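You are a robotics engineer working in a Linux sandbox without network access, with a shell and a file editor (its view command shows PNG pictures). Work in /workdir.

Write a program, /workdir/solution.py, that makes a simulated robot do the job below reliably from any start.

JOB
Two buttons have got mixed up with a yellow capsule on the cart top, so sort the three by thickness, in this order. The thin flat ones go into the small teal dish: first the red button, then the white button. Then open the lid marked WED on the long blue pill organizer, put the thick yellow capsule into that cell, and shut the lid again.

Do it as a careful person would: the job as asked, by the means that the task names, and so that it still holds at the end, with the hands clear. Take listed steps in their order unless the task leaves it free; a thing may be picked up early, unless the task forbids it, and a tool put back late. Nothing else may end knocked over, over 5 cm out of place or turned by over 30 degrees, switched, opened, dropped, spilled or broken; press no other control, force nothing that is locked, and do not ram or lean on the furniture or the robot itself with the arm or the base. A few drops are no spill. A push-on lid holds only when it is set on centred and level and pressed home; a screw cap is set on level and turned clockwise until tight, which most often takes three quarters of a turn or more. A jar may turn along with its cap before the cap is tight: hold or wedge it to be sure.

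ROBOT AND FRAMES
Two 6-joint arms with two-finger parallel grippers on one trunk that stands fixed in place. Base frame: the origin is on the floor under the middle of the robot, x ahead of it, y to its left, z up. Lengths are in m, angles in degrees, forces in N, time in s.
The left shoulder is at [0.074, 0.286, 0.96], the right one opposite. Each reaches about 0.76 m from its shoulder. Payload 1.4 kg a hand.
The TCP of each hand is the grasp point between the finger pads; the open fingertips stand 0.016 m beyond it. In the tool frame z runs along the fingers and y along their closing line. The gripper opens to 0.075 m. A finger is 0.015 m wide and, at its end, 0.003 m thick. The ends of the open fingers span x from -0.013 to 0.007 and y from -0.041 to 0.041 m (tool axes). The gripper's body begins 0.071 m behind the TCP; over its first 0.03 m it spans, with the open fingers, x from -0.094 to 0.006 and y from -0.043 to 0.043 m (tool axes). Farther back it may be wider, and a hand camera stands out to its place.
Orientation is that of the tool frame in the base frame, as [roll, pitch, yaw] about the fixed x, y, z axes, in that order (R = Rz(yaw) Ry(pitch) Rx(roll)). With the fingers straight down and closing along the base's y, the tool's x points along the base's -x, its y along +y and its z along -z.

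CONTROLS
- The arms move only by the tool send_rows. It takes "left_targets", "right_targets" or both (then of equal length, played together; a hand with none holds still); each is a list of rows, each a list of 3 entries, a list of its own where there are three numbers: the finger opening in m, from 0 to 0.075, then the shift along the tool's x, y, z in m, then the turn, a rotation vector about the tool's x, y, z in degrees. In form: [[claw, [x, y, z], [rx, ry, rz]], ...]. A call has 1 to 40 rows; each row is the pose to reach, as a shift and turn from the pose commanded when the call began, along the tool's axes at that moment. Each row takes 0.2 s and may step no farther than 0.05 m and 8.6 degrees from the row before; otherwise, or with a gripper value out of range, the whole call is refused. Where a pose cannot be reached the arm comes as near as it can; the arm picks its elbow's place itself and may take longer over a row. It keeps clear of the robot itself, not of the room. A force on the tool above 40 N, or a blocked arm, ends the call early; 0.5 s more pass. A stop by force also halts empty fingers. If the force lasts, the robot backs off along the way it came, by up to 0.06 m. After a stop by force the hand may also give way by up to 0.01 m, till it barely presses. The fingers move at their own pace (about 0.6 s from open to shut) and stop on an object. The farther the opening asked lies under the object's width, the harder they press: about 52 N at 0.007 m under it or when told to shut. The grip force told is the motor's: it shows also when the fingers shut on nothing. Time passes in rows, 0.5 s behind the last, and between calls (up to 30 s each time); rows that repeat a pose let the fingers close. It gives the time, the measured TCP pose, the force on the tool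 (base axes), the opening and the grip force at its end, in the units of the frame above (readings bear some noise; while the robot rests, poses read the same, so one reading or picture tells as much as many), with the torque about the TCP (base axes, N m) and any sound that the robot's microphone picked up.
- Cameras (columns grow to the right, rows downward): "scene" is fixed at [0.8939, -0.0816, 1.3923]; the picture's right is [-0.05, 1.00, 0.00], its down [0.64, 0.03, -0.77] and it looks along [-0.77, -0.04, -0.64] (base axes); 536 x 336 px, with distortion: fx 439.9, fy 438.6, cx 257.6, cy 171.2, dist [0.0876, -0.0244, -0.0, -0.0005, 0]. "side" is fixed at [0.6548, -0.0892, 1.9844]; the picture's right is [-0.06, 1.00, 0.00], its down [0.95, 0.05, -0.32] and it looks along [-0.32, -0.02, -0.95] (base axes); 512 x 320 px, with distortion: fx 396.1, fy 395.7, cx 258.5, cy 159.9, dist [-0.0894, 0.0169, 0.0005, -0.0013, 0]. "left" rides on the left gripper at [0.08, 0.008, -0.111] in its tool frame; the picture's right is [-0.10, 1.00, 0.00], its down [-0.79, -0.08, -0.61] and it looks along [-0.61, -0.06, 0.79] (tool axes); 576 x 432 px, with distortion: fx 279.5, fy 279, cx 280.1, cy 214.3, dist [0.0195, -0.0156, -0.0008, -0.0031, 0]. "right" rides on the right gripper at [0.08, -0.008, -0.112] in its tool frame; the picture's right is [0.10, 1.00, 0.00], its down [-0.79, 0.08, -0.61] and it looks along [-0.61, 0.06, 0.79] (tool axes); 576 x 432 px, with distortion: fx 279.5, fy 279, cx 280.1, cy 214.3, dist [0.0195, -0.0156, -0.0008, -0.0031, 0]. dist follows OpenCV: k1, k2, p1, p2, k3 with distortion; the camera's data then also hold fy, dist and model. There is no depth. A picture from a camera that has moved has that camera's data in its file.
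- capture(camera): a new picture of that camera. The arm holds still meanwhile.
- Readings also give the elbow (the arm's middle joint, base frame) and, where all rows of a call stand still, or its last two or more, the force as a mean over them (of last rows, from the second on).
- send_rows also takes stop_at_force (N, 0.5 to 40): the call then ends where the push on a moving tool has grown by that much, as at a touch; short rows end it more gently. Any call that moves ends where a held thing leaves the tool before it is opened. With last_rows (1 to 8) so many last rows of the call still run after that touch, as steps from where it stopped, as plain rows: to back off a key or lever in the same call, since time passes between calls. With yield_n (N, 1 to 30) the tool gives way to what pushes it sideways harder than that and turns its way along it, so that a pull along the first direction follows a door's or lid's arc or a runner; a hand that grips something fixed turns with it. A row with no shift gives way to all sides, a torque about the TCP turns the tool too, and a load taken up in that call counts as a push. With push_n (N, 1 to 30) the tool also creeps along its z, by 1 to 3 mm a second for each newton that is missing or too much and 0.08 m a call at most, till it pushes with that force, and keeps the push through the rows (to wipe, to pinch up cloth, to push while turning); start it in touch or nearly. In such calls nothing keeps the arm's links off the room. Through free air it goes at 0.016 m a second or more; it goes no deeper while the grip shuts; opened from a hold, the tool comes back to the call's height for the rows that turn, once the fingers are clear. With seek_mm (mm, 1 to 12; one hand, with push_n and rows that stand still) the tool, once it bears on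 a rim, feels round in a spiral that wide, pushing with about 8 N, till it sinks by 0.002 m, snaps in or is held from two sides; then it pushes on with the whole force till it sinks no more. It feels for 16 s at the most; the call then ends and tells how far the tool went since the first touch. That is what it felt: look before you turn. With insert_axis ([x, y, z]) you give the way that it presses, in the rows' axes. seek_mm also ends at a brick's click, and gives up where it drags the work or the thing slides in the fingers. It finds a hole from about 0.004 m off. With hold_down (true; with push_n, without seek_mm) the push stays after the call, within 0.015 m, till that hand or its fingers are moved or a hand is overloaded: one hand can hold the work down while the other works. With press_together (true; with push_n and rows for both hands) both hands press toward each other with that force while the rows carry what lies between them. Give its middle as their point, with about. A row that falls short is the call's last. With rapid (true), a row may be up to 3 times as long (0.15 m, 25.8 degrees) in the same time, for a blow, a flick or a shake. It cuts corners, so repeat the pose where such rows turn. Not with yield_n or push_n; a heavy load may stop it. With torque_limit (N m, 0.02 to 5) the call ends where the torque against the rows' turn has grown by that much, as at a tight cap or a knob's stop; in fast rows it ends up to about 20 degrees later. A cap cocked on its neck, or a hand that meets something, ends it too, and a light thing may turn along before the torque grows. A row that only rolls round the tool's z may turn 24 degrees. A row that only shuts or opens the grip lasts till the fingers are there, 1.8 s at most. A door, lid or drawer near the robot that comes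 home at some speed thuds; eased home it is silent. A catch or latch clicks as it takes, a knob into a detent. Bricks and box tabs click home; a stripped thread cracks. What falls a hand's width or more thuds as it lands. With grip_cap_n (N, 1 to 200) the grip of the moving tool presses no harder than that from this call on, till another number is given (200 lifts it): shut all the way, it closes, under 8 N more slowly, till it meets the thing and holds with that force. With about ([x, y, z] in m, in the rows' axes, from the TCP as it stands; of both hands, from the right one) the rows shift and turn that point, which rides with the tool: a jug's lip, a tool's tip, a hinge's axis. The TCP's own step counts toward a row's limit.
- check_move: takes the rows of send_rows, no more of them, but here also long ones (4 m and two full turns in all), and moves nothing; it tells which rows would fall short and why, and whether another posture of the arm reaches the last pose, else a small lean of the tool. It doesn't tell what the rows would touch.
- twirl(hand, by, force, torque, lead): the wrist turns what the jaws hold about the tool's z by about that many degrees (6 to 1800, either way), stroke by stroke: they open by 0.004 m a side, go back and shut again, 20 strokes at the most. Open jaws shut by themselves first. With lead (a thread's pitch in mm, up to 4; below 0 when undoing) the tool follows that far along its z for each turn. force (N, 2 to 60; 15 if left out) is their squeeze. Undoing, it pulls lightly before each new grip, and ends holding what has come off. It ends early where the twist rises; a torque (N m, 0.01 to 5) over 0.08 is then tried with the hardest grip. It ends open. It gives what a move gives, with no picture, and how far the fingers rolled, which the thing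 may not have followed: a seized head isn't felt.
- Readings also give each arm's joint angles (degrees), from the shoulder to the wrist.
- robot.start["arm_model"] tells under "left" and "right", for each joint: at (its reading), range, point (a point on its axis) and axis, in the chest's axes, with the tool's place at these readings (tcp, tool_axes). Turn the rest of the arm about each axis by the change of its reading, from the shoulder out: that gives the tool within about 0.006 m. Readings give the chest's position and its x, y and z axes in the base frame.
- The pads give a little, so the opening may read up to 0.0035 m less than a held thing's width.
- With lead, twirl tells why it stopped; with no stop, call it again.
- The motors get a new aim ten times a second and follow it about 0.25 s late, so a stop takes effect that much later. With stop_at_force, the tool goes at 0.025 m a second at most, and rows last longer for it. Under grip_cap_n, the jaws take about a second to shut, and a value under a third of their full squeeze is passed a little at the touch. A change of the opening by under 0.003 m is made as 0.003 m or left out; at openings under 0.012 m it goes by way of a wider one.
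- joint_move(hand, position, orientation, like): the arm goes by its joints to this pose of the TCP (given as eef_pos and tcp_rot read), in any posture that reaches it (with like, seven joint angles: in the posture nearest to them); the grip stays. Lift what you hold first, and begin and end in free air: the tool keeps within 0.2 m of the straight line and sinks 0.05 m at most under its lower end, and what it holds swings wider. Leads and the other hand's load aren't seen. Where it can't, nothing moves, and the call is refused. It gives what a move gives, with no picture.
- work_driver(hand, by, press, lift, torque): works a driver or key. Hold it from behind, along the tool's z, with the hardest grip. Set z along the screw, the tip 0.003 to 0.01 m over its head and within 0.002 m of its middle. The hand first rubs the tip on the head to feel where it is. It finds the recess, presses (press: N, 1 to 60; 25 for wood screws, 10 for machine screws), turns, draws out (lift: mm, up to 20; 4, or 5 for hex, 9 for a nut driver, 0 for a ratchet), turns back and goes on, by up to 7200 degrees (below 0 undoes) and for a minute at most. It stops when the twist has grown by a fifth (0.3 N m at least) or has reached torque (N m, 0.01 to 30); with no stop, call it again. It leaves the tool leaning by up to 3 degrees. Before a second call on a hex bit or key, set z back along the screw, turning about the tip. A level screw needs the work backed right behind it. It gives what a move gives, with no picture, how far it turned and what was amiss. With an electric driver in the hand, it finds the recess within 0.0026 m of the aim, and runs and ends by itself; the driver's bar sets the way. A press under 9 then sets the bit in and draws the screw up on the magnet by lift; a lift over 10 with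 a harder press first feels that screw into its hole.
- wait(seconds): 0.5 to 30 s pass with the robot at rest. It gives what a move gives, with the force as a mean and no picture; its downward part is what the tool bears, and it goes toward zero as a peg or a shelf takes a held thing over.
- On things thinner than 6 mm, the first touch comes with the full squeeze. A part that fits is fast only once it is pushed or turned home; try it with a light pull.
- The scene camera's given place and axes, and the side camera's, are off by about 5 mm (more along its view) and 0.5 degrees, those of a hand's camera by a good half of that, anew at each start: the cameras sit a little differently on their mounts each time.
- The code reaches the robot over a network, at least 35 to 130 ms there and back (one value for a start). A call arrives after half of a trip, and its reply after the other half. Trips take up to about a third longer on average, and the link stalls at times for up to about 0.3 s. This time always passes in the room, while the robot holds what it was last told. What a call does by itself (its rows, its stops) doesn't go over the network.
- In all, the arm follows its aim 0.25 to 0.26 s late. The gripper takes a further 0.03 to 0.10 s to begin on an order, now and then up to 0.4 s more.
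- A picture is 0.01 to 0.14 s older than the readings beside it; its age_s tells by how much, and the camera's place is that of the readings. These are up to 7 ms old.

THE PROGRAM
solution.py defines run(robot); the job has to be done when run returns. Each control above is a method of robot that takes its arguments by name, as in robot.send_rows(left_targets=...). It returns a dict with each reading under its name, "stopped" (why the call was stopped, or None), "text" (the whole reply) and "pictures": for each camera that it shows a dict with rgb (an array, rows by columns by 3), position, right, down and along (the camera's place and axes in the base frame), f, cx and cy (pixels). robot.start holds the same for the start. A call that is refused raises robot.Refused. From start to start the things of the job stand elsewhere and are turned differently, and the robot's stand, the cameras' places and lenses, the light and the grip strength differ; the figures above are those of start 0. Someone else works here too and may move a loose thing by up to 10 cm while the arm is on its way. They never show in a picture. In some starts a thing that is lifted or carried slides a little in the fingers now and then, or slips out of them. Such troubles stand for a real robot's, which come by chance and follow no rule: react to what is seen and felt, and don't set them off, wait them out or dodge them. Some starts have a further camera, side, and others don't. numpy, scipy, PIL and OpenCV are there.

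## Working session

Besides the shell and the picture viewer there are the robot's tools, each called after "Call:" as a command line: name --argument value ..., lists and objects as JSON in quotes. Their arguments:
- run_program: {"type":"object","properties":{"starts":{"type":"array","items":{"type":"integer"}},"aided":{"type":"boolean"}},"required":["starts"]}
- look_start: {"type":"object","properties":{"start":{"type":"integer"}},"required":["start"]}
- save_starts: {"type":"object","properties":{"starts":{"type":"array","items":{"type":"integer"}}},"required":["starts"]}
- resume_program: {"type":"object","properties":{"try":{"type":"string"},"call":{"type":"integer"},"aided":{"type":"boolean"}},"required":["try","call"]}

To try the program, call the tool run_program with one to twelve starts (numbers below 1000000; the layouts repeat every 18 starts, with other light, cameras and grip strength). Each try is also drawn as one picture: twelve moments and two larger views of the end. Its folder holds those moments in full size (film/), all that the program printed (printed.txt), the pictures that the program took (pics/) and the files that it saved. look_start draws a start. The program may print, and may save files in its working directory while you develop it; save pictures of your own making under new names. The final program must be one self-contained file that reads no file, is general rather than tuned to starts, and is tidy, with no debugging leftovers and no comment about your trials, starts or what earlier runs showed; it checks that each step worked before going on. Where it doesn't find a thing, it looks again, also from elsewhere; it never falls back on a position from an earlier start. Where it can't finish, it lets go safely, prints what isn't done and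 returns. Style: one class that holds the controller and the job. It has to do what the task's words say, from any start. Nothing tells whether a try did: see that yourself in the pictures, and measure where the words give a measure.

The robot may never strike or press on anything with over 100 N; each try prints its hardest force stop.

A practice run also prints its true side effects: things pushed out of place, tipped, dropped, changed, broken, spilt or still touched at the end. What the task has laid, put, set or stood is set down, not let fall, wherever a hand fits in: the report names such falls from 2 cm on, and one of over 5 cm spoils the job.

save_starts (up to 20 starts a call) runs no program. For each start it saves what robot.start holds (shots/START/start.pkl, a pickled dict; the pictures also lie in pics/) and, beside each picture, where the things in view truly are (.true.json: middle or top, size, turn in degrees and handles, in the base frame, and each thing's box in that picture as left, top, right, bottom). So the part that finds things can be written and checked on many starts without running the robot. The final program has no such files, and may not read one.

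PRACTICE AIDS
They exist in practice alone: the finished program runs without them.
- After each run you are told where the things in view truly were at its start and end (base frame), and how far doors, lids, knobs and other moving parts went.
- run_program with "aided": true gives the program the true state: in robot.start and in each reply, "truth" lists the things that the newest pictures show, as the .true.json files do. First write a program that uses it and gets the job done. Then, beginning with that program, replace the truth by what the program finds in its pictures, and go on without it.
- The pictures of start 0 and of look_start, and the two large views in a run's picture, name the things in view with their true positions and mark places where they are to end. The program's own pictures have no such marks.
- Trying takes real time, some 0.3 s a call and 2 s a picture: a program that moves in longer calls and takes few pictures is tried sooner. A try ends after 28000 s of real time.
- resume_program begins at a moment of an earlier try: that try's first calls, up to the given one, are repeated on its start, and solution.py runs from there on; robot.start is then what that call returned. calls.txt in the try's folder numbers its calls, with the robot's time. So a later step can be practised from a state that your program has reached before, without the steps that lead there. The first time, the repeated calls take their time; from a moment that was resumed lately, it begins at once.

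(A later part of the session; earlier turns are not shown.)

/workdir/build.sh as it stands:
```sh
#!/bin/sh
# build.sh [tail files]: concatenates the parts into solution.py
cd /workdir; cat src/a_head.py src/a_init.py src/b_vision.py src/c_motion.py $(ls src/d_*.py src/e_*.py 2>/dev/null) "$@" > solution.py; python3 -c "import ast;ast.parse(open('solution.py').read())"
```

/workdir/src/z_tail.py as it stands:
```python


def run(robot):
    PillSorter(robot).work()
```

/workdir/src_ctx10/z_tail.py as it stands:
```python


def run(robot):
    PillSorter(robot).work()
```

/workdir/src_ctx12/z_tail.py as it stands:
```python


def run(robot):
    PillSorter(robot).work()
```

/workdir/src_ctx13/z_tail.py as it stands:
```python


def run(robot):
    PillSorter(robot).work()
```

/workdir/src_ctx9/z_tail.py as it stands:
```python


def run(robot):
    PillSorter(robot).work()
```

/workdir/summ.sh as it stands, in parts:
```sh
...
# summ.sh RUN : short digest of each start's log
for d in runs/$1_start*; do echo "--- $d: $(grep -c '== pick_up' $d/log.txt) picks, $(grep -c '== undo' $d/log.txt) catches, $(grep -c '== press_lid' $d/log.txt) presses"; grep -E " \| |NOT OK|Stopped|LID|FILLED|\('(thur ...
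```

```bash
cd /workdir; for s in 85 93 20 45 60 70 88 91; do echo "=== $s"; grep -E "^== (undo|swing|hold|lower|press)|FAULT|bear left \[ *-0\. +-0\. +-(8|9)|55.0\) ->|stopped|LID|Stopped" runs/064_start$s/log.txt | sed -E 's/org \[.*\)\] lid/lid/; s/the commanded pose.*//' | cut -c1-135 | awk '/== hold/{p=1} p' | head -42; done
```

```text
=== 85
== hold_organizer #67
== undo_catch 0.0 #76
#84 bear left [-0.  -0.  -9.5] F [-0.8, 1.2, 5.4] tip [-28.  -20.9  17.6] lid [-0.0] 
#85 left grip (0.0165, 55.0) -> 0.0177 5.5 tip [-26.9 -22.1  19. ] lid [-0.0] 
   FAULT 0
#88 bear left [-0. -0. -8.] F [-0.6, 0.4, 6.8] tip [-28.  -21.7  19.2] lid [-0.0] 
   #89 |  stopped in row 3 (left hand): the held thing left the tool; 
#91 left grip (0.013, 55.0) -> 0.0125 0.1 tip [-24.6 -23.1  25.4] lid [4.9] 
== swing_lid #95
   LID 106 lid [105.7] 
   LID 106 lid [105.7] 
== lower_lid #143
   LID 0 lid [22.6] 
== press_lid 0.0 inf #149
=== 93
== hold_organizer #106
== undo_catch 0.0 #115
#125 bear left [-0.  -0.  -9.5] F [0.4, 0.7, 6.5] tip [-28.2 -22.3  16.6] lid [-0.0] 
#126 left grip (0.0165, 55.0) -> 0.0178 4.4 tip [-27.7 -22.2  17.7] lid [-0.0] 
#127 left grip (0.013, 55.0) -> 0.0143 7.3 tip [-27.5 -23.1  19.1] lid [0.1] 
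   FAULT 1
#130 bear left [-0. -0. -8.] F [-1.0, -0.1, 5.8] tip [-27.5 -23.4  19.8] lid [-0.0] 
#131 left grip (0.0095, 55.0) -> 0.0095 3.6 tip [-27.7 -23.8  21.3] lid [5.1] 
#132 left grip (0.006, 55.0) -> 0.0071 33.9 tip [-27.2 -23.8  21.8] lid [4.5] 
#133 left grip (0.0025, 55.0) -> 0.0069 42.9 tip [-27.  -23.7  21.7] lid [4.5] 
== swing_lid #137
   LID 112 lid [108.5] 
   LID 112 lid [108.5] 
== lower_lid #183
   LID 0 lid [15.6] 
== press_lid 0.0 inf #189
=== 20
== hold_organizer #102
== undo_catch 0.0 #111
#119 bear left [-0.  -0.  -9.5] F [-1.0, 0.8, 9.9] tip [-27.7 -22.5  19.1] lid [-0.0] 
#120 left grip (0.0165, 55.0) -> 0.0169 4.1 tip [-26.8 -22.6  20.9] lid [-0.0] 
   FAULT 2
== swing_lid #126
   LID 0 lid [-0.0] 
== hold_organizer #144
== swing_lid #155
== undo_catch 0.0 #162
#172 bear left [-0.  -0.  -9.5] F [2.5, -0.4, 5.9] tip [-29.  -23.2  18.4] lid [-0.0] 
#173 left grip (0.0165, 55.0) -> 0.0172 3.5 tip [-28.2 -24.5  19.8] lid [-0.0] 
#174 left grip (0.013, 55.0) -> 0.0137 3.1 tip [-27.5 -25.1  21.1] lid [-0.0] 
   #175 |  stopped in row 3 (left hand): the held thing left the tool; 
#177 left grip (0.0095, 55.0) -> 0.0083 47.6 tip [-25.1 -24.4  26.3] lid [6.5] 
== swing_lid #181
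   LID 106 lid [105.8] 
   LID 108 lid [105.8] 
== lower_lid #229
   LID 0 lid [15.0] 
== press_lid 0.0 inf #235
   #247 |  stopped in row 7 (left hand): the force on the tool passed its limit at 40 N (the readings click
=== 45
== hold_organizer #80
== undo_catch 0.0 #89
#98 bear left [-0.  -0.  -9.5] F [1.8, -1.7, 6.3] tip [-27.9 -23.2  20.7] lid [-0.0] 
#99 left grip (0.0165, 55.0) -> 0.0172 3.4 tip [-27.8 -23.9  22.3] lid [-0.0] 
   FAULT 2
== swing_lid #105
   LID 0 lid [-0.0] 
== hold_organizer #121
== swing_lid #133
   LID 0 lid [-0.0] 
== hold_organizer #149
== undo_catch 0.0 #160
#170 bear left [-0.  -0.  -9.5] F [3.0, 0.2, 4.8] tip [-27.8 -22.4  20.6] lid [-0.0] 
#171 left grip (0.0165, 55.0) -> 0.0165 3.0 tip [-27.  -22.8  22. ] lid [-0.0] 
#172 left grip (0.013, 55.0) -> 0.0139 7.6 tip [-27.1 -23.5  23.2] lid [0.1] 
   #173 |  stopped in row 1 (left hand): the held thing left the tool; 
#175 left grip (0.0095, 55.0) -> 0.0096 1.0 tip [-24.5 -21.8  28.1] lid [4.9] 
== swing_lid #179
   LID 108 lid [106.1] 
   LID 106 lid [106.1] 
== lower_lid #229
   LID 0 lid [18.7] 
== press_lid 0.0 inf #236
=== 60
== hold_organizer #75
== undo_catch 0.0 #87
#96 bear left [-0.  -0.  -9.5] F [1.7, -0.2, 6.3] tip [-28.2 -22.5  17.7] lid [-0.0] 
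#97 left grip (0.0165, 55.0) -> 0.0167 2.1 tip [-27.2 -20.9  18.9] lid [-0.0] 
   FAULT 0
#100 bear left [-0. -0. -8.] F [0.9, -1.3, 2.5] tip [-27.3 -21.3  19.6] lid [-0.0] 
#101 left grip (0.013, 55.0) -> 0.0136 4.7 tip [-27.1 -21.1  20.6] lid [0.1] 
#102 left grip (0.0095, 55.0) -> 0.0099 3.5 tip [-27.  -21.5  22.2] lid [3.8] 
#103 left grip (0.006, 55.0) -> 0.0088 20.5 tip [-26.5 -21.5  22.6] lid [4.3] 
#104 left grip (0.0025, 55.0) -> 0.0078 51.6 tip [-26.3 -22.5  24. ] lid [5.5] 
== swing_lid #108
   LID 108 lid [107.0] 
   LID 108 lid [107.0] 
== lower_lid #153
   LID 0 lid [14.3] 
== press_lid 0.0 inf #159
=== 70
== hold_organizer #72
== undo_catch 0.0 #81
#91 bear left [-0.  -0.  -9.5] F [-1.7, 0.5, 7.5] tip [-26.4 -22.6  16.5] lid [-0.0] 
#92 left grip (0.0165, 55.0) -> 0.0165 3.1 tip [-26.  -22.8  18.3] lid [-0.0] 
   FAULT 0
#95 bear left [-0. -0. -8.] F [-2.7, 0.9, 7.5] tip [-26.  -24.4  19. ] lid [-0.0] 
#96 left grip (0.013, 55.0) -> 0.0138 2.8 tip [-26.4 -24.5  19.9] lid [-0.0] 
   #97 |  stopped in row 3 (left hand): the held thing left the tool; 
#99 left grip (0.0095, 55.0) -> 0.01 0.1 tip [-24.1 -24.8  25.1] lid [3.9] 
== swing_lid #103
   LID 106 lid [104.0] 
   LID 106 lid [104.0] 
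== lower_lid #171
   LID 0 lid [10.1] 
== press_lid 0.0 inf #178
=== 88
== hold_organizer #74
== undo_catch 0.0 #84
#94 bear left [-0.  -0.  -9.5] F [0.2, -1.6, 4.8] tip [-30.8 -22.7  16.3] lid [-0.0] 
#95 left grip (0.0165, 55.0) -> 0.0173 2.8 tip [-30.7 -23.3  17.9] lid [-0.0] 
   FAULT 2
== swing_lid #101
   LID 0 lid [-0.0] 
== hold_organizer #121
== swing_lid #131
   LID 0 lid [-0.0] 
== hold_organizer #151
== undo_catch 0.0 #160
#170 bear left [-0.  -0.  -9.5] F [1.2, -1.6, 5.7] tip [-30.8 -21.8  16.1] lid [-0.0] 
#171 left grip (0.0165, 55.0) -> 0.0167 2.7 tip [-30.7 -22.5  17.5] lid [-0.0] 
#172 left grip (0.013, 55.0) -> 0.0139 8.0 tip [-30.2 -22.8  18.5] lid [0.0] 
   #173 |  stopped in row 2 (left hand): the held thing left the tool; 
#175 left grip (0.0095, 55.0) -> 0.0088 4.9 tip [-26.8 -22.   25.3] lid [5.4] 
== swing_lid #179
   LID 108 lid [106.1] 
   #209 |  stopped in row 3 (left hand): the held thing left the tool; 
   LID 110 lid [106.1] 
== lower_lid #273
   LID 0 lid [3.9] 
== press_lid 0.0 inf #279
=== 91
== hold_organizer #67
== undo_catch 0.0 #79
#89 bear left [-0.  -0.  -9.5] F [1.6, -0.1, 6.9] tip [-28.9 -22.2  16.7] lid [-0.0] 
#90 left grip (0.0165, 55.0) -> 0.0174 3.2 tip [-28.3 -23.3  17.8] lid [-0.0] 
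   FAULT 0
#93 bear left [-0. -0. -8.] F [0.8, -1.1, 4.0] tip [-28.1 -22.4  18.5] lid [-0.0] 
   #94 |  stopped in row 3 (left hand): the held thing left the tool; 
#96 left grip (0.013, 55.0) -> 0.0126 0.0 tip [-26.3 -22.9  24.8] lid [5.1] 
== swing_lid #100
   LID 106 lid [105.4] 
   LID 106 lid [105.4] 
== lower_lid #145
   LID 0 lid [14.0] 
== press_lid 0.0 inf #151
```

```bash
cd /workdir && ./build.sh src/z_tail.py && cp solution.py final_v5.py && awk 'length>120' solution.py | wc -l && wc -l solution.py && diff final_v4.py final_v5.py; python3 -m pyflakes solution.py 2>&1 | head
```

```text
0
1370 solution.py
9c9
< from itertools import product
---
> from itertools import cycle, product
1181c1181,1182
<         lid, which is thus kept shut. Squeezing step by step lifts the lip till the catch gives."""
---
>         lid, which is thus kept shut. Squeezing step by step lifts the lip till the catch gives.
>         A stop that comes before that only takes the hand's weight off, so it bears down again."""
1189c1190
<         self.bear("left", -11 * UP)
---
>         self.bear("left", -9.5 * UP)
1194c1195,1197
<             if not calm or force < before - 2.5:
---
>             if not calm and gap > 0.01 and (force > 1 or "blocked" in self.stopped):
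>                 self.bear("left", -8 * UP)
>             elif not calm or force < before - 2.5:
1237a1241,1242
>         """Undo the catch and raise the lid. A lid that stays down may be free all the same,
>         so it is lifted once more before the catch is tried again."""
1243,1244c1248,1249
<         pinched = False
<         for offset in (0.0, -0.003, 0.003, -0.005, 0.005):
---
>         pinched, offsets = False, cycle((0.0, 0.0, -0.003, 0.003))
>         for _ in range(8):
1250,1253c1255,1259
<             if self.hold_organizer() and not (pinched and self.swing_lid(plan)):
<                 self.undo_catch(plan, offset)
<                 self.swing_lid(plan)
<                 pinched = True
---
>             if self.hold_organizer():
>                 pinched = not (pinched and self.swing_lid(plan))
>                 if pinched:
>                     self.undo_catch(plan, next(offsets))
>                     self.swing_lid(plan)
python3.13: No module named pyflakes
```

Call:
run_program --starts '[95,96,97,98,99,140,141,142,143,144,145,146]'

```text
start 95: the program ran to its end; ended at 360 s after 160 calls; force stops 1, the hardest at 40 N; side effects: none; picture: runs/065_start95/film.png
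truly, at the start (base frame, m): coat button middle [0.387, 0.073, 0.802], turned 9.0 degrees; pill dish middle [0.442, -0.182, 0.81], turned 144.0 degrees; coat button middle [0.37, -0.028, 0.802], turned 84.0 degrees; morning pill organizer wednesday lid middle [0.465, 0.1, 0.826], turned to -0.0 degrees (shut 0.0, open 110.0); fish oil capsule middle [0.364, 0.133, 0.805], turned 146.0 degrees; morning pill organizer wednesday cell top [0.47, 0.1, 0.804], turned -90.0 degrees; microwave power dial middle [0.383, 0.32, 1.04], turned to 180.0 degrees (shut 0.0, open 180.0); microwave timer middle [0.383, 0.32, 0.93], turned to 0.0 degrees (shut 0.0, open 200.0); morning pill organizer monday lid middle [0.465, 0.171, 0.826], turned to -0.0 degrees (shut 0.0, open 110.0); morning pill organizer tuesday lid middle [0.465, 0.136, 0.826], turned to -0.0 degrees (shut 0.0, open 110.0); morning pill organizer sunday lid middle [0.465, 0.207, 0.826], turned to -0.0 degrees (shut 0.0, open 110.0); morning pill organizer thursday lid middle [0.465, 0.064, 0.826], turned to -0.0 degrees (shut 0.0, open 110.0); morning pill organizer middle [0.47, 0.1, 0.812], turned -90.0 degrees; morning pill organizer friday lid middle [0.465, 0.028, 0.826], turned to -0.0 degrees (shut 0.0, open 110.0); morning pill organizer saturday lid middle [0.465, -0.007, 0.826], turned to -0.0 degrees (shut 0.0, open 110.0); cart leaf bracket middle [0.339, 0.334, 0.733], turned to 0.0 degrees (shut 0.0, open 90.0)
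truly, at the end (base frame, m): coat button middle [0.426, -0.183, 0.807], turned 10.0 degrees; pill dish middle [0.442, -0.182, 0.81], turned 144.0 degrees; coat button middle [0.459, -0.182, 0.807], turned 83.0 degrees; morning pill organizer wednesday lid middle [0.471, 0.102, 0.826], turned to -0.0 degrees (shut 0.0, open 110.0); morning pill organizer wednesday cell top [0.476, 0.102, 0.804], turned -91.0 degrees; microwave power dial middle [0.383, 0.32, 1.04], turned to 180.0 degrees (shut 0.0, open 180.0); cart leaf bracket middle [0.339, 0.334, 0.733], turned to 0.0 degrees (shut 0.0, open 90.0); morning pill organizer sunday lid middle [0.473, 0.209, 0.826], turned to -0.0 degrees (shut 0.0, open 110.0); morning pill organizer monday lid middle [0.473, 0.173, 0.826], turned to -0.0 degrees (shut 0.0, open 110.0); morning pill organizer tuesday lid middle [0.472, 0.138, 0.826], turned to -0.0 degrees (shut 0.0, open 110.0); morning pill organizer middle [0.476, 0.102, 0.812], turned -91.0 degrees; morning pill organizer thursday lid middle [0.47, 0.066, 0.826], turned to -0.0 degrees (shut 0.0, open 110.0); microwave door middle [0.403, 0.576, 0.972], turned to 0.0 degrees (shut 0.0, open 100.0); morning pill organizer friday lid middle [0.469, 0.031, 0.826], turned to -0.0 degrees (shut 0.0, open 110.0); utensil carousel turntable middle [0.5, 0.468, 1.148], turned to 0.0 degrees (shut 0.0, open 360.0); morning pill organizer saturday lid middle [0.468, -0.005, 0.826], turned to -0.0 degrees (shut 0.0, open 110.0)
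truly, parts that move: morning pill organizer wednesday lid turns from 0 (shut) to 110 (open) degrees: -0 at the start, -0 to 106.8 on the way, -0 at the end; microwave power dial turns from 0 (shut) to 180 (open) degrees: 180 at the start, 180 to 180 on the way, 180 at the end; microwave timer turns from 0 (shut) to 200 (open) degrees: 0 at the start, 0 to 0 on the way, 0 at the end; morning pill organizer monday lid turns from 0 (shut) to 110 (open) degrees: -0 at the start, -0 to -0 on the way, -0 at the end; morning pill organizer tuesday lid turns from 0 (shut) to 110 (open) degrees: -0 at the start, -0 to -0 on the way, -0 at the end; morning pill organizer sunday lid turns from 0 (shut) to 110 (open) degrees: -0 at the start, -0 to -0 on the way, -0 at the end; morning pill organizer thursday lid turns from 0 (shut) to 110 (open) degrees: -0 at the start, -0 to -0 on the way, -0 at the end; morning pill organizer friday lid turns from 0 (shut) to 110 (open) degrees: -0 at the start, -0 to -0 on the way, -0 at the end

start 96: the program ran to its end; ended at 380 s after 166 calls; force stops 0; side effects: none; picture: runs/065_start96/film.png
truly, at the start (base frame, m): coat button middle [0.419, 0.125, 0.802], turned 87.0 degrees; pill dish middle [0.422, -0.028, 0.81], turned -53.0 degrees; coat button middle [0.412, 0.085, 0.802], turned -154.0 degrees; morning pill organizer wednesday lid middle [0.465, 0.197, 0.826], turned to -0.0 degrees (shut 0.0, open 110.0); fish oil capsule middle [0.375, 0.273, 0.805], turned -150.0 degrees; morning pill organizer wednesday cell top [0.47, 0.197, 0.804], turned -90.0 degrees; microwave power dial middle [0.383, 0.42, 1.04], turned to 180.0 degrees (shut 0.0, open 180.0); microwave timer middle [0.383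, 0.42, 0.93], turned to 0.0 degrees (shut 0.0, open 200.0); morning pill organizer tuesday lid middle [0.465, 0.233, 0.826], turned to -0.0 degrees (shut 0.0, open 110.0); morning pill organizer monday lid middle [0.465, 0.268, 0.826], turned to -0.0 degrees (shut 0.0, open 110.0); morning pill organizer sunday lid middle [0.465, 0.304, 0.826], turned to -0.0 degrees (shut 0.0, open 110.0); morning pill organizer thursday lid middle [0.465, 0.161, 0.826], turned to -0.0 degrees (shut 0.0, open 110.0); morning pill organizer middle [0.47, 0.197, 0.812], turned -90.0 degrees; morning pill organizer friday lid middle [0.465, 0.125, 0.826], turned to -0.0 degrees (shut 0.0, open 110.0); morning pill organizer saturday lid middle [0.465, 0.09, 0.826], turned to -0.0 degrees (shut 0.0, open 110.0); cart leaf bracket middle [0.339, 0.434, 0.733], turned to 0.0 degrees (shut 0.0, open 90.0)
truly, at the end (base frame, m): coat button middle [0.438, -0.028, 0.807], turned 86.0 degrees; pill dish middle [0.422, -0.028, 0.81], turned -53.0 degrees; coat button middle [0.401, -0.03, 0.807], turned -153.0 degrees; morning pill organizer wednesday lid middle [0.469, 0.198, 0.826], turned to -0.0 degrees (shut 0.0, open 110.0); fish oil capsule middle [0.474, 0.196, 0.809], turned 169.0 degrees; morning pill organizer wednesday cell top [0.474, 0.198, 0.804], turned -91.0 degrees; morning pill organizer monday lid middle [0.47, 0.27, 0.826], turned to -0.0 degrees (shut 0.0, open 110.0); morning pill organizer sunday lid middle [0.47, 0.305, 0.826], turned to -0.0 degrees (shut 0.0, open 110.0); morning pill organizer tuesday lid middle [0.469, 0.234, 0.826], turned to -0.0 degrees (shut 0.0, open 110.0); morning pill organizer thursday lid middle [0.468, 0.163, 0.826], turned to -0.0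 degrees (shut 0.0, open 110.0); morning pill organizer middle [0.474, 0.198, 0.812], turned -91.0 degrees; cart leaf bracket middle [0.339, 0.434, 0.733], turned to 0.0 degrees (shut 0.0, open 90.0); morning pill organizer friday lid middle [0.468, 0.127, 0.826], turned to -0.0 degrees (shut 0.0, open 110.0); morning pill organizer saturday lid middle [0.468, 0.091, 0.826], turned to -0.0 degrees (shut 0.0, open 110.0); utensil carousel turntable middle [0.5, 0.568, 1.148], turned to 0.0 degrees (shut 0.0, open 360.0); microwave door middle [0.403, 0.676, 0.972], turned to 0.0 degrees (shut 0.0, open 100.0)
truly, parts that move: morning pill organizer wednesday lid turns from 0 (shut) to 110 (open) degrees: -0 at the start, -0 to 104.8 on the way, -0 at the end; microwave power dial turns from 0 (shut) to 180 (open) degrees: 180 at the start, 180 to 180 on the way, 180 at the end; microwave timer turns from 0 (shut) to 200 (open) degrees: 0 at the start, 0 to 0 on the way, 0 at the end; morning pill organizer tuesday lid turns from 0 (shut) to 110 (open) degrees: -0 at the start, -0 to -0 on the way, -0 at the end; morning pill organizer monday lid turns from 0 (shut) to 110 (open) degrees: -0 at the start, -0 to -0 on the way, -0 at the end; morning pill organizer sunday lid turns from 0 (shut) to 110 (open) degrees: -0 at the start, -0 to -0 on the way, -0 at the end; morning pill organizer thursday lid turns from 0 (shut) to 110 (open) degrees: -0 at the start, -0 to -0 on the way, -0 at the end; morning pill organizer friday lid turns from 0 (shut) to 110 (open) degrees: -0 at the start, -0 to -0 on the way, -0 at the end

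start 97: the program ran to its end; ended at 391 s after 164 calls; force stops 0; side effects: none; picture: runs/065_start97/film.png
truly, at the start (base frame, m): coat button middle [0.376, 0.009, 0.802], turned 1.0 degrees; pill dish middle [0.506, -0.164, 0.81], turned 165.0 degrees; coat button middle [0.393, -0.073, 0.802], turned -55.0 degrees; morning pill organizer wednesday lid middle [0.493, 0.07, 0.826], turned to -0.0 degrees (shut 0.0, open 110.0); fish oil capsule middle [0.386, 0.18, 0.805], turned 166.0 degrees; morning pill organizer wednesday cell top [0.498, 0.07, 0.804], turned -90.0 degrees; morning pill organizer tuesday lid middle [0.493, 0.106, 0.826], turned to -0.0 degrees (shut 0.0, open 110.0); microwave timer middle [0.383, 0.37, 0.93], turned to 0.0 degrees (shut 0.0, open 200.0); morning pill organizer monday lid middle [0.493, 0.141, 0.826], turned to -0.0 degrees (shut 0.0, open 110.0); morning pill organizer saturday lid middle [0.493, -0.037, 0.826], turned to -0.0 degrees (shut 0.0, open 110.0); morning pill organizer sunday lid middle [0.493, 0.177, 0.826], turned to -0.0 degrees (shut 0.0, open 110.0); morning pill organizer friday lid middle [0.493, -0.002, 0.826], turned to -0.0 degrees (shut 0.0, open 110.0); morning pill organizer thursday lid middle [0.493, 0.034, 0.826], turned to -0.0 degrees (shut 0.0, open 110.0); morning pill organizer middle [0.498, 0.07, 0.812], turned -90.0 degrees; cart leaf bracket middle [0.339, 0.384, 0.733], turned to 0.0 degrees (shut 0.0, open 90.0)
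truly, at the end (base frame, m): coat button middle [0.49, -0.167, 0.807], turned 1.0 degrees; pill dish middle [0.506, -0.164, 0.81], turned 165.0 degrees; coat button middle [0.53, -0.163, 0.807], turned -56.0 degrees; morning pill organizer wednesday lid middle [0.498, 0.07, 0.826], turned to -0.0 degrees (shut 0.0, open 110.0); morning pill organizer wednesday cell top [0.503, 0.07, 0.804], turned -92.0 degrees; cart leaf bracket middle [0.339, 0.384, 0.733], turned to 0.0 degrees (shut 0.0, open 90.0); morning pill organizer sunday lid middle [0.501, 0.178, 0.826], turned to -0.0 degrees (shut 0.0, open 110.0); morning pill organizer monday lid middle [0.5, 0.142, 0.826], turned to -0.0 degrees (shut 0.0, open 110.0); morning pill organizer tuesday lid middle [0.499, 0.106, 0.826], turned to -0.0 degrees (shut 0.0, open 110.0); morning pill organizer middle [0.503, 0.07, 0.812], turned -92.0 degrees; morning pill organizer thursday lid middle [0.497, 0.035, 0.826], turned to -0.0 degrees (shut 0.0, open 110.0); morning pill organizer saturday lid middle [0.495, -0.037, 0.826], turned to -0.0 degrees (shut 0.0, open 110.0); microwave door middle [0.403, 0.626, 0.972], turned to 0.0 degrees (shut 0.0, open 100.0); utensil carousel turntable middle [0.5, 0.518, 1.148], turned to 0.0 degrees (shut 0.0, open 360.0); morning pill organizer friday lid middle [0.496, -0.001, 0.826], turned to -0.0 degrees (shut 0.0, open 110.0); microwave middle [0.591, 0.57, 0.967], turned -90.0 degrees
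truly, parts that move: morning pill organizer wednesday lid turns from 0 (shut) to 110 (open) degrees: -0 at the start, -0 to 106.4 on the way, -0 at the end; morning pill organizer tuesday lid turns from 0 (shut) to 110 (open) degrees: -0 at the start, -0 to -0 on the way, -0 at the end; microwave timer turns from 0 (shut) to 200 (open) degrees: 0 at the start, 0 to 0 on the way, 0 at the end; morning pill organizer monday lid turns from 0 (shut) to 110 (open) degrees: -0 at the start, -0 to -0 on the way, -0 at the end; morning pill organizer saturday lid turns from 0 (shut) to 110 (open) degrees: -0 at the start, -0 to -0 on the way, -0 at the end; morning pill organizer sunday lid turns from 0 (shut) to 110 (open) degrees: -0 at the start, -0 to -0 on the way, -0 at the end; morning pill organizer friday lid turns from 0 (shut) to 110 (open) degrees: -0 at the start, -0 to -0 on the way, -0 at the end; morning pill organizer thursday lid turns from 0 (shut) to 110 (open) degrees: -0 at the start, -0 to -0 on the way, -0 at the end

start 98: the program ran to its end; ended at 407 s after 179 calls; force stops 0; side effects: none; picture: runs/065_start98/film.png
truly, at the start (base frame, m): coat button middle [0.393, 0.104, 0.802], turned -163.0 degrees; pill dish middle [0.575, -0.138, 0.81], turned -54.0 degrees; coat button middle [0.385, 0.058, 0.802], turned -109.0 degrees; morning pill organizer wednesday lid middle [0.465, 0.113, 0.826], turned to -0.0 degrees (shut 0.0, open 110.0); fish oil capsule middle [0.389, 0.224, 0.805], turned -31.0 degrees; morning pill organizer wednesday cell top [0.47, 0.113, 0.804], turned -90.0 degrees; microwave power dial middle [0.383, 0.37, 1.04], turned to 180.0 degrees (shut 0.0, open 180.0); microwave timer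 middle [0.383, 0.37, 0.93], turned to 0.0 degrees (shut 0.0, open 200.0); morning pill organizer monday lid middle [0.465, 0.184, 0.826], turned to -0.0 degrees (shut 0.0, open 110.0); morning pill organizer tuesday lid middle [0.465, 0.149, 0.826], turned to -0.0 degrees (shut 0.0, open 110.0); morning pill organizer sunday lid middle [0.465, 0.22, 0.826], turned to -0.0 degrees (shut 0.0, open 110.0); morning pill organizer thursday lid middle [0.465, 0.077, 0.826], turned to -0.0 degrees (shut 0.0, open 110.0); morning pill organizer middle [0.47, 0.113, 0.812], turned -90.0 degrees; morning pill organizer saturday lid middle [0.465, 0.006, 0.826], turned to -0.0 degrees (shut 0.0, open 110.0); morning pill organizer friday lid middle [0.465, 0.041, 0.826], turned to -0.0 degrees (shut 0.0, open 110.0); cart leaf bracket middle [0.339, 0.384, 0.733], turned to 0.0 degrees (shut 0.0, open 90.0)
truly, at the end (base frame, m): coat button middle [0.592, -0.13, 0.807], turned -163.0 degrees; pill dish middle [0.575, -0.136, 0.81], turned -54.0 degrees; coat button middle [0.561, -0.138, 0.807], turned -110.0 degrees; morning pill organizer wednesday lid middle [0.468, 0.114, 0.826], turned to -0.0 degrees (shut 0.0, open 110.0); fish oil capsule middle [0.464, 0.117, 0.809], turned -6.0 degrees; morning pill organizer wednesday cell top [0.473, 0.114, 0.804], turned -90.0 degrees; morning pill organizer sunday lid middle [0.468, 0.221, 0.826], turned to -0.0 degrees (shut 0.0, open 110.0); morning pill organizer monday lid middle [0.468, 0.186, 0.826], turned to -0.0 degrees (shut 0.0, open 110.0); cart leaf bracket middle [0.339, 0.384, 0.733], turned to 0.0 degrees (shut 0.0, open 90.0); morning pill organizer tuesday lid middle [0.468, 0.15, 0.826], turned to -0.0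 degrees (shut 0.0, open 110.0); morning pill organizer middle [0.473, 0.114, 0.812], turned -90.0 degrees; morning pill organizer thursday lid middle [0.468, 0.079, 0.826], turned to -0.0 degrees (shut 0.0, open 110.0); morning pill organizer friday lid middle [0.468, 0.043, 0.826], turned to -0.0 degrees (shut 0.0, open 110.0); morning pill organizer saturday lid middle [0.468, 0.007, 0.826], turned to -0.0 degrees (shut 0.0, open 110.0); microwave door middle [0.403, 0.626, 0.972], turned to 0.0 degrees (shut 0.0, open 100.0); utensil carousel turntable middle [0.5, 0.518, 1.148], turned to 0.0 degrees (shut 0.0, open 360.0)
truly, parts that move: morning pill organizer wednesday lid turns from 0 (shut) to 110 (open) degrees: -0 at the start, -0 to 102.4 on the way, -0 at the end; microwave power dial turns from 0 (shut) to 180 (open) degrees: 180 at the start, 180 to 180 on the way, 180 at the end; microwave timer turns from 0 (shut) to 200 (open) degrees: 0 at the start, 0 to 0 on the way, 0 at the end; morning pill organizer monday lid turns from 0 (shut) to 110 (open) degrees: -0 at the start, -0 to -0 on the way, -0 at the end; morning pill organizer tuesday lid turns from 0 (shut) to 110 (open) degrees: -0 at the start, -0 to -0 on the way, -0 at the end; morning pill organizer sunday lid turns from 0 (shut) to 110 (open) degrees: -0 at the start, -0 to -0 on the way, -0 at the end; morning pill organizer thursday lid turns from 0 (shut) to 110 (open) degrees: -0 at the start, -0 to -0 on the way, -0 at the end; morning pill organizer saturday lid turns from 0 (shut) to 110 (open) degrees: -0 at the start, -0 to -0 on the way, -0 at the end

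start 99: the program ran to its end; ended at 378 s after 170 calls; force stops 1, the hardest at 40 N; side effects: none; picture: runs/065_start99/film.png
truly, at the start (base frame, m): coat button middle [0.369, 0.093, 0.802], turned -37.0 degrees; pill dish middle [0.458, -0.117, 0.81], turned 81.0 degrees; coat button middle [0.364, -0.086, 0.802], turned -10.0 degrees; morning pill organizer wednesday lid middle [0.421, 0.12, 0.826], turned to -0.0 degrees (shut 0.0, open 110.0); fish oil capsule middle [0.359, 0.178, 0.805], turned -10.0 degrees; morning pill organizer wednesday cell top [0.426, 0.12, 0.804], turned -90.0 degrees; microwave power dial middle [0.383, 0.42, 1.04], turned to 180.0 degrees (shut 0.0, open 180.0); morning pill organizer sunday lid middle [0.421, 0.227, 0.826], turned to -0.0 degrees (shut 0.0, open 110.0); morning pill organizer monday lid middle [0.421, 0.191, 0.826], turned to -0.0 degrees (shut 0.0, open 110.0); microwave timer middle [0.383, 0.42, 0.93], turned to 0.0 degrees (shut 0.0, open 200.0); morning pill organizer tuesday lid middle [0.421, 0.156, 0.826], turned to -0.0 degrees (shut 0.0, open 110.0); morning pill organizer saturday lid middle [0.421, 0.013, 0.826], turned to -0.0 degrees (shut 0.0, open 110.0); morning pill organizer middle [0.426, 0.12, 0.812], turned -90.0 degrees; morning pill organizer thursday lid middle [0.421, 0.084, 0.826], turned to -0.0 degrees (shut 0.0, open 110.0); morning pill organizer friday lid middle [0.421, 0.048, 0.826], turned to -0.0 degrees (shut 0.0, open 110.0); cart leaf bracket middle [0.339, 0.434, 0.733], turned to 0.0 degrees (shut 0.0, open 90.0)
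truly, at the end (base frame, m): coat button middle [0.476, -0.118, 0.807], turned -38.0 degrees; pill dish middle [0.458, -0.117, 0.81], turned 81.0 degrees; coat button middle [0.441, -0.121, 0.807], turned -12.0 degrees; morning pill organizer wednesday lid middle [0.431, 0.12, 0.826], turned to -0.0 degrees (shut 0.0, open 110.0); morning pill organizer wednesday cell top [0.436, 0.119, 0.804], turned -94.0 degrees; microwave power dial middle [0.383, 0.42, 1.04], turned to 180.0 degrees (shut 0.0, open 180.0); morning pill organizer sunday lid middle [0.437, 0.227, 0.826], turned to -0.0 degrees (shut 0.0, open 110.0); morning pill organizer monday lid middle [0.435, 0.191, 0.826], turned to -0.0 degrees (shut 0.0, open 110.0); morning pill organizer tuesday lid middle [0.433, 0.155, 0.826], turned to -0.0 degrees (shut 0.0, open 110.0); cart leaf bracket middle [0.339, 0.434, 0.733], turned to 0.0 degrees (shut 0.0, open 90.0); morning pill organizer middle [0.436, 0.119, 0.812], turned -94.0 degrees; morning pill organizer thursday lid middle [0.429, 0.084, 0.826], turned to -0.0 degrees (shut 0.0, open 110.0); morning pill organizer friday lid middle [0.426, 0.048, 0.826], turned to -0.0 degrees (shut 0.0, open 110.0); morning pill organizer saturday lid middle [0.424, 0.013, 0.826], turned to -0.0 degrees (shut 0.0, open 110.0); utensil carousel turntable middle [0.5, 0.568, 1.148], turned to 0.0 degrees (shut 0.0, open 360.0); microwave door middle [0.403, 0.676, 0.972], turned to 0.0 degrees (shut 0.0, open 100.0)
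truly, parts that move: morning pill organizer wednesday lid turns from 0 (shut) to 110 (open) degrees: -0 at the start, -0 to 108.6 on the way, -0 at the end; microwave power dial turns from 0 (shut) to 180 (open) degrees: 180 at the start, 180 to 180 on the way, 180 at the end; morning pill organizer sunday lid turns from 0 (shut) to 110 (open) degrees: -0 at the start, -0 to -0 on the way, -0 at the end; morning pill organizer monday lid turns from 0 (shut) to 110 (open) degrees: -0 at the start, -0 to -0 on the way, -0 at the end; microwave timer turns from 0 (shut) to 200 (open) degrees: 0 at the start, 0 to 0 on the way, 0 at the end; morning pill organizer tuesday lid turns from 0 (shut) to 110 (open) degrees: -0 at the start, -0 to -0 on the way, -0 at the end; morning pill organizer saturday lid turns from 0 (shut) to 110 (open) degrees: -0 at the start, -0 to -0 on the way, -0 at the end; morning pill organizer thursday lid turns from 0 (shut) to 110 (open) degrees: -0 at the start, -0 to -0 on the way, -0 at the end

start 140: the program ran to its end; ended at 420 s after 190 calls; force stops 0; side effects: none; picture: runs/065_start140/film.png
truly, at the start (base frame, m): coat button middle [0.37, -0.097, 0.802], turned -134.0 degrees; pill dish middle [0.47, -0.213, 0.81], turned 0.0 degrees; coat button middle [0.382, -0.186, 0.802], turned 93.0 degrees; morning pill organizer wednesday lid middle [0.465, -0.023, 0.826], turned to -0.0 degrees (shut 0.0, open 110.0); fish oil capsule middle [0.38, -0.044, 0.805], turned -148.0 degrees; morning pill organizer wednesday cell top [0.47, -0.023, 0.804], turned -90.0 degrees; morning pill organizer saturday lid middle [0.465, -0.13, 0.826], turned to -0.0 degrees (shut 0.0, open 110.0); morning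 pill organizer sunday lid middle [0.465, 0.084, 0.826], turned to -0.0 degrees (shut 0.0, open 110.0); microwave power dial middle [0.383, 0.32, 1.04], turned to 180.0 degrees (shut 0.0, open 180.0); morning pill organizer monday lid middle [0.465, 0.048, 0.826], turned to -0.0 degrees (shut 0.0, open 110.0); morning pill organizer tuesday lid middle [0.465, 0.013, 0.826], turned to -0.0 degrees (shut 0.0, open 110.0); morning pill organizer friday lid middle [0.465, -0.095, 0.826], turned to -0.0 degrees (shut 0.0, open 110.0); microwave timer middle [0.383, 0.32, 0.93], turned to 0.0 degrees (shut 0.0, open 200.0); morning pill organizer thursday lid middle [0.465, -0.059, 0.826], turned to -0.0 degrees (shut 0.0, open 110.0); morning pill organizer middle [0.47, -0.023, 0.812], turned -90.0 degrees; cart leaf bracket middle [0.339, 0.334, 0.733], turned to 0.0 degrees (shut 0.0, open 90.0)
truly, at the end (base frame, m): coat button middle [0.454, -0.213, 0.807], turned -134.0 degrees; pill dish middle [0.47, -0.213, 0.81], turned 0.0 degrees; coat button middle [0.493, -0.214, 0.807], turned 95.0 degrees; morning pill organizer wednesday lid middle [0.47, -0.023, 0.826], turned to -0.0 degrees (shut 0.0, open 110.0); morning pill organizer wednesday cell top [0.475, -0.023, 0.804], turned -92.0 degrees; microwave power dial middle [0.383, 0.32, 1.04], turned to 180.0 degrees (shut 0.0, open 180.0); cart leaf bracket middle [0.339, 0.334, 0.733], turned to 0.0 degrees (shut 0.0, open 90.0); morning pill organizer saturday lid middle [0.467, -0.13, 0.826], turned to -0.0 degrees (shut 0.0, open 110.0); morning pill organizer friday lid middle [0.468, -0.095, 0.826], turned to -0.0 degrees (shut 0.0, open 110.0); morning pill organizer sunday lid middle [0.474, 0.084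, 0.826], turned to -0.0 degrees (shut 0.0, open 110.0); microwave door middle [0.403, 0.576, 0.972], turned to 0.0 degrees (shut 0.0, open 100.0); morning pill organizer thursday lid middle [0.469, -0.059, 0.826], turned to -0.0 degrees (shut 0.0, open 110.0); morning pill organizer monday lid middle [0.473, 0.048, 0.826], turned to -0.0 degrees (shut 0.0, open 110.0); morning pill organizer middle [0.475, -0.023, 0.812], turned -92.0 degrees; morning pill organizer tuesday lid middle [0.472, 0.012, 0.826], turned to -0.0 degrees (shut 0.0, open 110.0); microwave middle [0.591, 0.52, 0.967], turned -90.0 degrees
truly, parts that move: morning pill organizer wednesday lid turns from 0 (shut) to 110 (open) degrees: -0 at the start, -0 to 107.1 on the way, -0 at the end; morning pill organizer saturday lid turns from 0 (shut) to 110 (open) degrees: -0 at the start, -0 to -0 on the way, -0 at the end; morning pill organizer sunday lid turns from 0 (shut) to 110 (open) degrees: -0 at the start, -0 to -0 on the way, -0 at the end; microwave power dial turns from 0 (shut) to 180 (open) degrees: 180 at the start, 180 to 180 on the way, 180 at the end; morning pill organizer monday lid turns from 0 (shut) to 110 (open) degrees: -0 at the start, -0 to -0 on the way, -0 at the end; morning pill organizer tuesday lid turns from 0 (shut) to 110 (open) degrees: -0 at the start, -0 to -0 on the way, -0 at the end; morning pill organizer friday lid turns from 0 (shut) to 110 (open) degrees: -0 at the start, -0 to -0 on the way, -0 at the end; microwave timer turns from 0 (shut) to 200 (open) degrees: 0 at the start, 0 to 0 on the way, 0 at the end

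start 141: the program ran to its end; ended at 453 s after 196 calls; force stops 0; side effects: none; picture: runs/065_start141/film.png
truly, at the start (base frame, m): coat button middle [0.416, 0.039, 0.802], turned -47.0 degrees; pill dish middle [0.503, -0.131, 0.81], turned -8.0 degrees; coat button middle [0.413, -0.108, 0.802], turned -169.0 degrees; morning pill organizer wednesday lid middle [0.515, 0.103, 0.826], turned to -0.0 degrees (shut 0.0, open 110.0); fish oil capsule middle [0.456, 0.081, 0.805], turned -164.0 degrees; morning pill organizer wednesday cell top [0.52, 0.103, 0.804], turned -90.0 degrees; microwave power dial middle [0.433, 0.37, 1.04], turned to 180.0 degrees (shut 0.0, open 180.0); microwave timer middle [0.433, 0.37, 0.93], turned to 0.0 degrees (shut 0.0, open 200.0); morning pill organizer tuesday lid middle [0.515, 0.139, 0.826], turned to -0.0 degrees (shut 0.0, open 110.0); morning pill organizer monday lid middle [0.515, 0.174, 0.826], turned to -0.0 degrees (shut 0.0, open 110.0); morning pill organizer sunday lid middle [0.515, 0.21, 0.826], turned to -0.0 degrees (shut 0.0, open 110.0); morning pill organizer thursday lid middle [0.515, 0.067, 0.826], turned to -0.0 degrees (shut 0.0, open 110.0); morning pill organizer middle [0.52, 0.103, 0.812], turned -90.0 degrees; morning pill organizer friday lid middle [0.515, 0.031, 0.826], turned to -0.0 degrees (shut 0.0, open 110.0); morning pill organizer saturday lid middle [0.515, -0.004, 0.826], turned to -0.0 degrees (shut 0.0, open 110.0); cart leaf bracket middle [0.389, 0.384, 0.733], turned to 0.0 degrees (shut 0.0, open 90.0)
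truly, at the end (base frame, m): coat button middle [0.488, -0.131, 0.807], turned -46.0 degrees; pill dish middle [0.503, -0.131, 0.81], turned -8.0 degrees; coat button middle [0.522, -0.131, 0.807], turned -170.0 degrees; morning pill organizer wednesday lid middle [0.521, 0.103, 0.826], turned to -0.0 degrees (shut 0.0, open 110.0); morning pill organizer wednesday cell top [0.526, 0.103, 0.804], turned -92.0 degrees; microwave timer middle [0.433, 0.37, 0.93], turned to 0.0 degrees (shut 0.0, open 200.0); microwave power dial middle [0.433, 0.37, 1.04], turned to 180.0 degrees (shut 0.0, open 180.0); cart leaf bracket middle [0.389, 0.384, 0.733], turned to 0.0 degrees (shut 0.0, open 90.0); morning pill organizer sunday lid middle [0.526, 0.21, 0.826], turned to -0.0 degrees (shut 0.0, open 110.0); morning pill organizer monday lid middle [0.524, 0.174, 0.826], turned to -0.0 degrees (shut 0.0, open 110.0); morning pill organizer tuesday lid middle [0.523, 0.139, 0.826], turned to -0.0 degrees (shut 0.0, open 110.0); morning pill organizer middle [0.526, 0.103, 0.812], turned -92.0 degrees; morning pill organizer thursday lid middle [0.52, 0.067, 0.826], turned to -0.0 degrees (shut 0.0, open 110.0); morning pill organizer friday lid middle [0.518, 0.032, 0.826], turned to -0.0 degrees (shut 0.0, open 110.0); morning pill organizer saturday lid middle [0.517, -0.004, 0.826], turned to -0.0 degrees (shut 0.0, open 110.0); microwave door middle [0.453, 0.626, 0.972], turned to 0.0 degrees (shut 0.0, open 100.0)
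truly, parts that move: morning pill organizer wednesday lid turns from 0 (shut) to 110 (open) degrees: -0 at the start, -0 to 109.9 on the way, -0 at the end; microwave power dial turns from 0 (shut) to 180 (open) degrees: 180 at the start, 180 to 180 on the way, 180 at the end; microwave timer turns from 0 (shut) to 200 (open) degrees: 0 at the start, 0 to 0 on the way, 0 at the end; morning pill organizer tuesday lid turns from 0 (shut) to 110 (open) degrees: -0 at the start, -0 to -0 on the way, -0 at the end; morning pill organizer monday lid turns from 0 (shut) to 110 (open) degrees: -0 at the start, -0 to -0 on the way, -0 at the end; morning pill organizer sunday lid turns from 0 (shut) to 110 (open) degrees: -0 at the start, -0 to -0 on the way, -0 at the end; morning pill organizer thursday lid turns from 0 (shut) to 110 (open) degrees: -0 at the start, -0 to -0 on the way, -0 at the end; morning pill organizer friday lid turns from 0 (shut) to 110 (open) degrees: -0 at the start, -0 to -0 on the way, -0 at the end

start 142: the program ran to its end; ended at 386 s after 171 calls; force stops 0; side effects: none; picture: runs/065_start142/film.png
truly, at the start (base frame, m): coat button middle [0.458, 0.04, 0.802], turned -12.0 degrees; pill dish middle [0.533, -0.215, 0.81], turned 16.0 degrees; coat button middle [0.434, -0.13, 0.802], turned -117.0 degrees; morning pill organizer wednesday lid middle [0.515, 0.075, 0.826], turned to -0.0 degrees (shut 0.0, open 110.0); fish oil capsule middle [0.416, 0.123, 0.805], turned 26.0 degrees; morning pill organizer wednesday cell top [0.52, 0.075, 0.804], turned -90.0 degrees; microwave power dial middle [0.433, 0.32, 1.04], turned to 180.0 degrees (shut 0.0, open 180.0); microwave timer middle [0.433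, 0.32, 0.93], turned to 0.0 degrees (shut 0.0, open 200.0); morning pill organizer monday lid middle [0.515, 0.146, 0.826], turned to -0.0 degrees (shut 0.0, open 110.0); morning pill organizer sunday lid middle [0.515, 0.182, 0.826], turned to -0.0 degrees (shut 0.0, open 110.0); morning pill organizer tuesday lid middle [0.515, 0.111, 0.826], turned to -0.0 degrees (shut 0.0, open 110.0); morning pill organizer thursday lid middle [0.515, 0.039, 0.826], turned to -0.0 degrees (shut 0.0, open 110.0); morning pill organizer middle [0.52, 0.075, 0.812], turned -90.0 degrees; morning pill organizer friday lid middle [0.515, 0.003, 0.826], turned to -0.0 degrees (shut 0.0, open 110.0); morning pill organizer saturday lid middle [0.515, -0.032, 0.826], turned to -0.0 degrees (shut 0.0, open 110.0); cart leaf bracket middle [0.389, 0.334, 0.733], turned to 0.0 degrees (shut 0.0, open 90.0)
truly, at the end (base frame, m): coat button middle [0.553, -0.212, 0.807], turned -10.0 degrees; pill dish middle [0.533, -0.212, 0.81], turned 15.0 degrees; coat button middle [0.52, -0.214, 0.807], turned -117.0 degrees; morning pill organizer wednesday lid middle [0.519, 0.076, 0.826], turned to -0.0 degrees (shut 0.0, open 110.0); fish oil capsule middle [0.524, 0.077, 0.809], turned 11.0 degrees; morning pill organizer wednesday cell top [0.524, 0.076, 0.804], turned -91.0 degrees; microwave timer middle [0.433, 0.32, 0.93], turned to 0.0 degrees (shut 0.0, open 200.0); cart leaf bracket middle [0.389, 0.334, 0.733], turned to 0.0 degrees (shut 0.0, open 90.0); morning pill organizer sunday lid middle [0.521, 0.183, 0.826], turned to -0.0 degrees (shut 0.0, open 110.0); morning pill organizer monday lid middle [0.52, 0.147, 0.826], turned to -0.0 degrees (shut 0.0, open 110.0); morning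 pill organizer tuesday lid middle [0.52, 0.111, 0.826], turned to -0.0 degrees (shut 0.0, open 110.0); microwave door middle [0.453, 0.576, 0.972], turned to 0.0 degrees (shut 0.0, open 100.0); morning pill organizer middle [0.524, 0.076, 0.812], turned -91.0 degrees; morning pill organizer thursday lid middle [0.519, 0.04, 0.826], turned to -0.0 degrees (shut 0.0, open 110.0); morning pill organizer saturday lid middle [0.517, -0.031, 0.826], turned to -0.0 degrees (shut 0.0, open 110.0); utensil carousel turntable middle [0.55, 0.468, 1.148], turned to 0.0 degrees (shut 0.0, open 360.0)
truly, parts that move: morning pill organizer wednesday lid turns from 0 (shut) to 110 (open) degrees: -0 at the start, -0 to 107 on the way, -0 at the end; microwave power dial turns from 0 (shut) to 180 (open) degrees: 180 at the start, 180 to 180 on the way, 180 at the end; microwave timer turns from 0 (shut) to 200 (open) degrees: 0 at the start, 0 to 0 on the way, 0 at the end; morning pill organizer monday lid turns from 0 (shut) to 110 (open) degrees: -0 at the start, -0 to -0 on the way, -0 at the end; morning pill organizer sunday lid turns from 0 (shut) to 110 (open) degrees: -0 at the start, -0 to -0 on the way, -0 at the end; morning pill organizer tuesday lid turns from 0 (shut) to 110 (open) degrees: -0 at the start, -0 to -0 on the way, -0 at the end; morning pill organizer thursday lid turns from 0 (shut) to 110 (open) degrees: -0 at the start, -0 to -0 on the way, -0 at the end; morning pill organizer friday lid turns from 0 (shut) to 110 (open) degrees: -0 at the start, -0 to -0 on the way, -0 at the end

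start 143: the program ran to its end; ended at 382 s after 157 calls; force stops 0; side effects: none; picture: runs/065_start143/film.png
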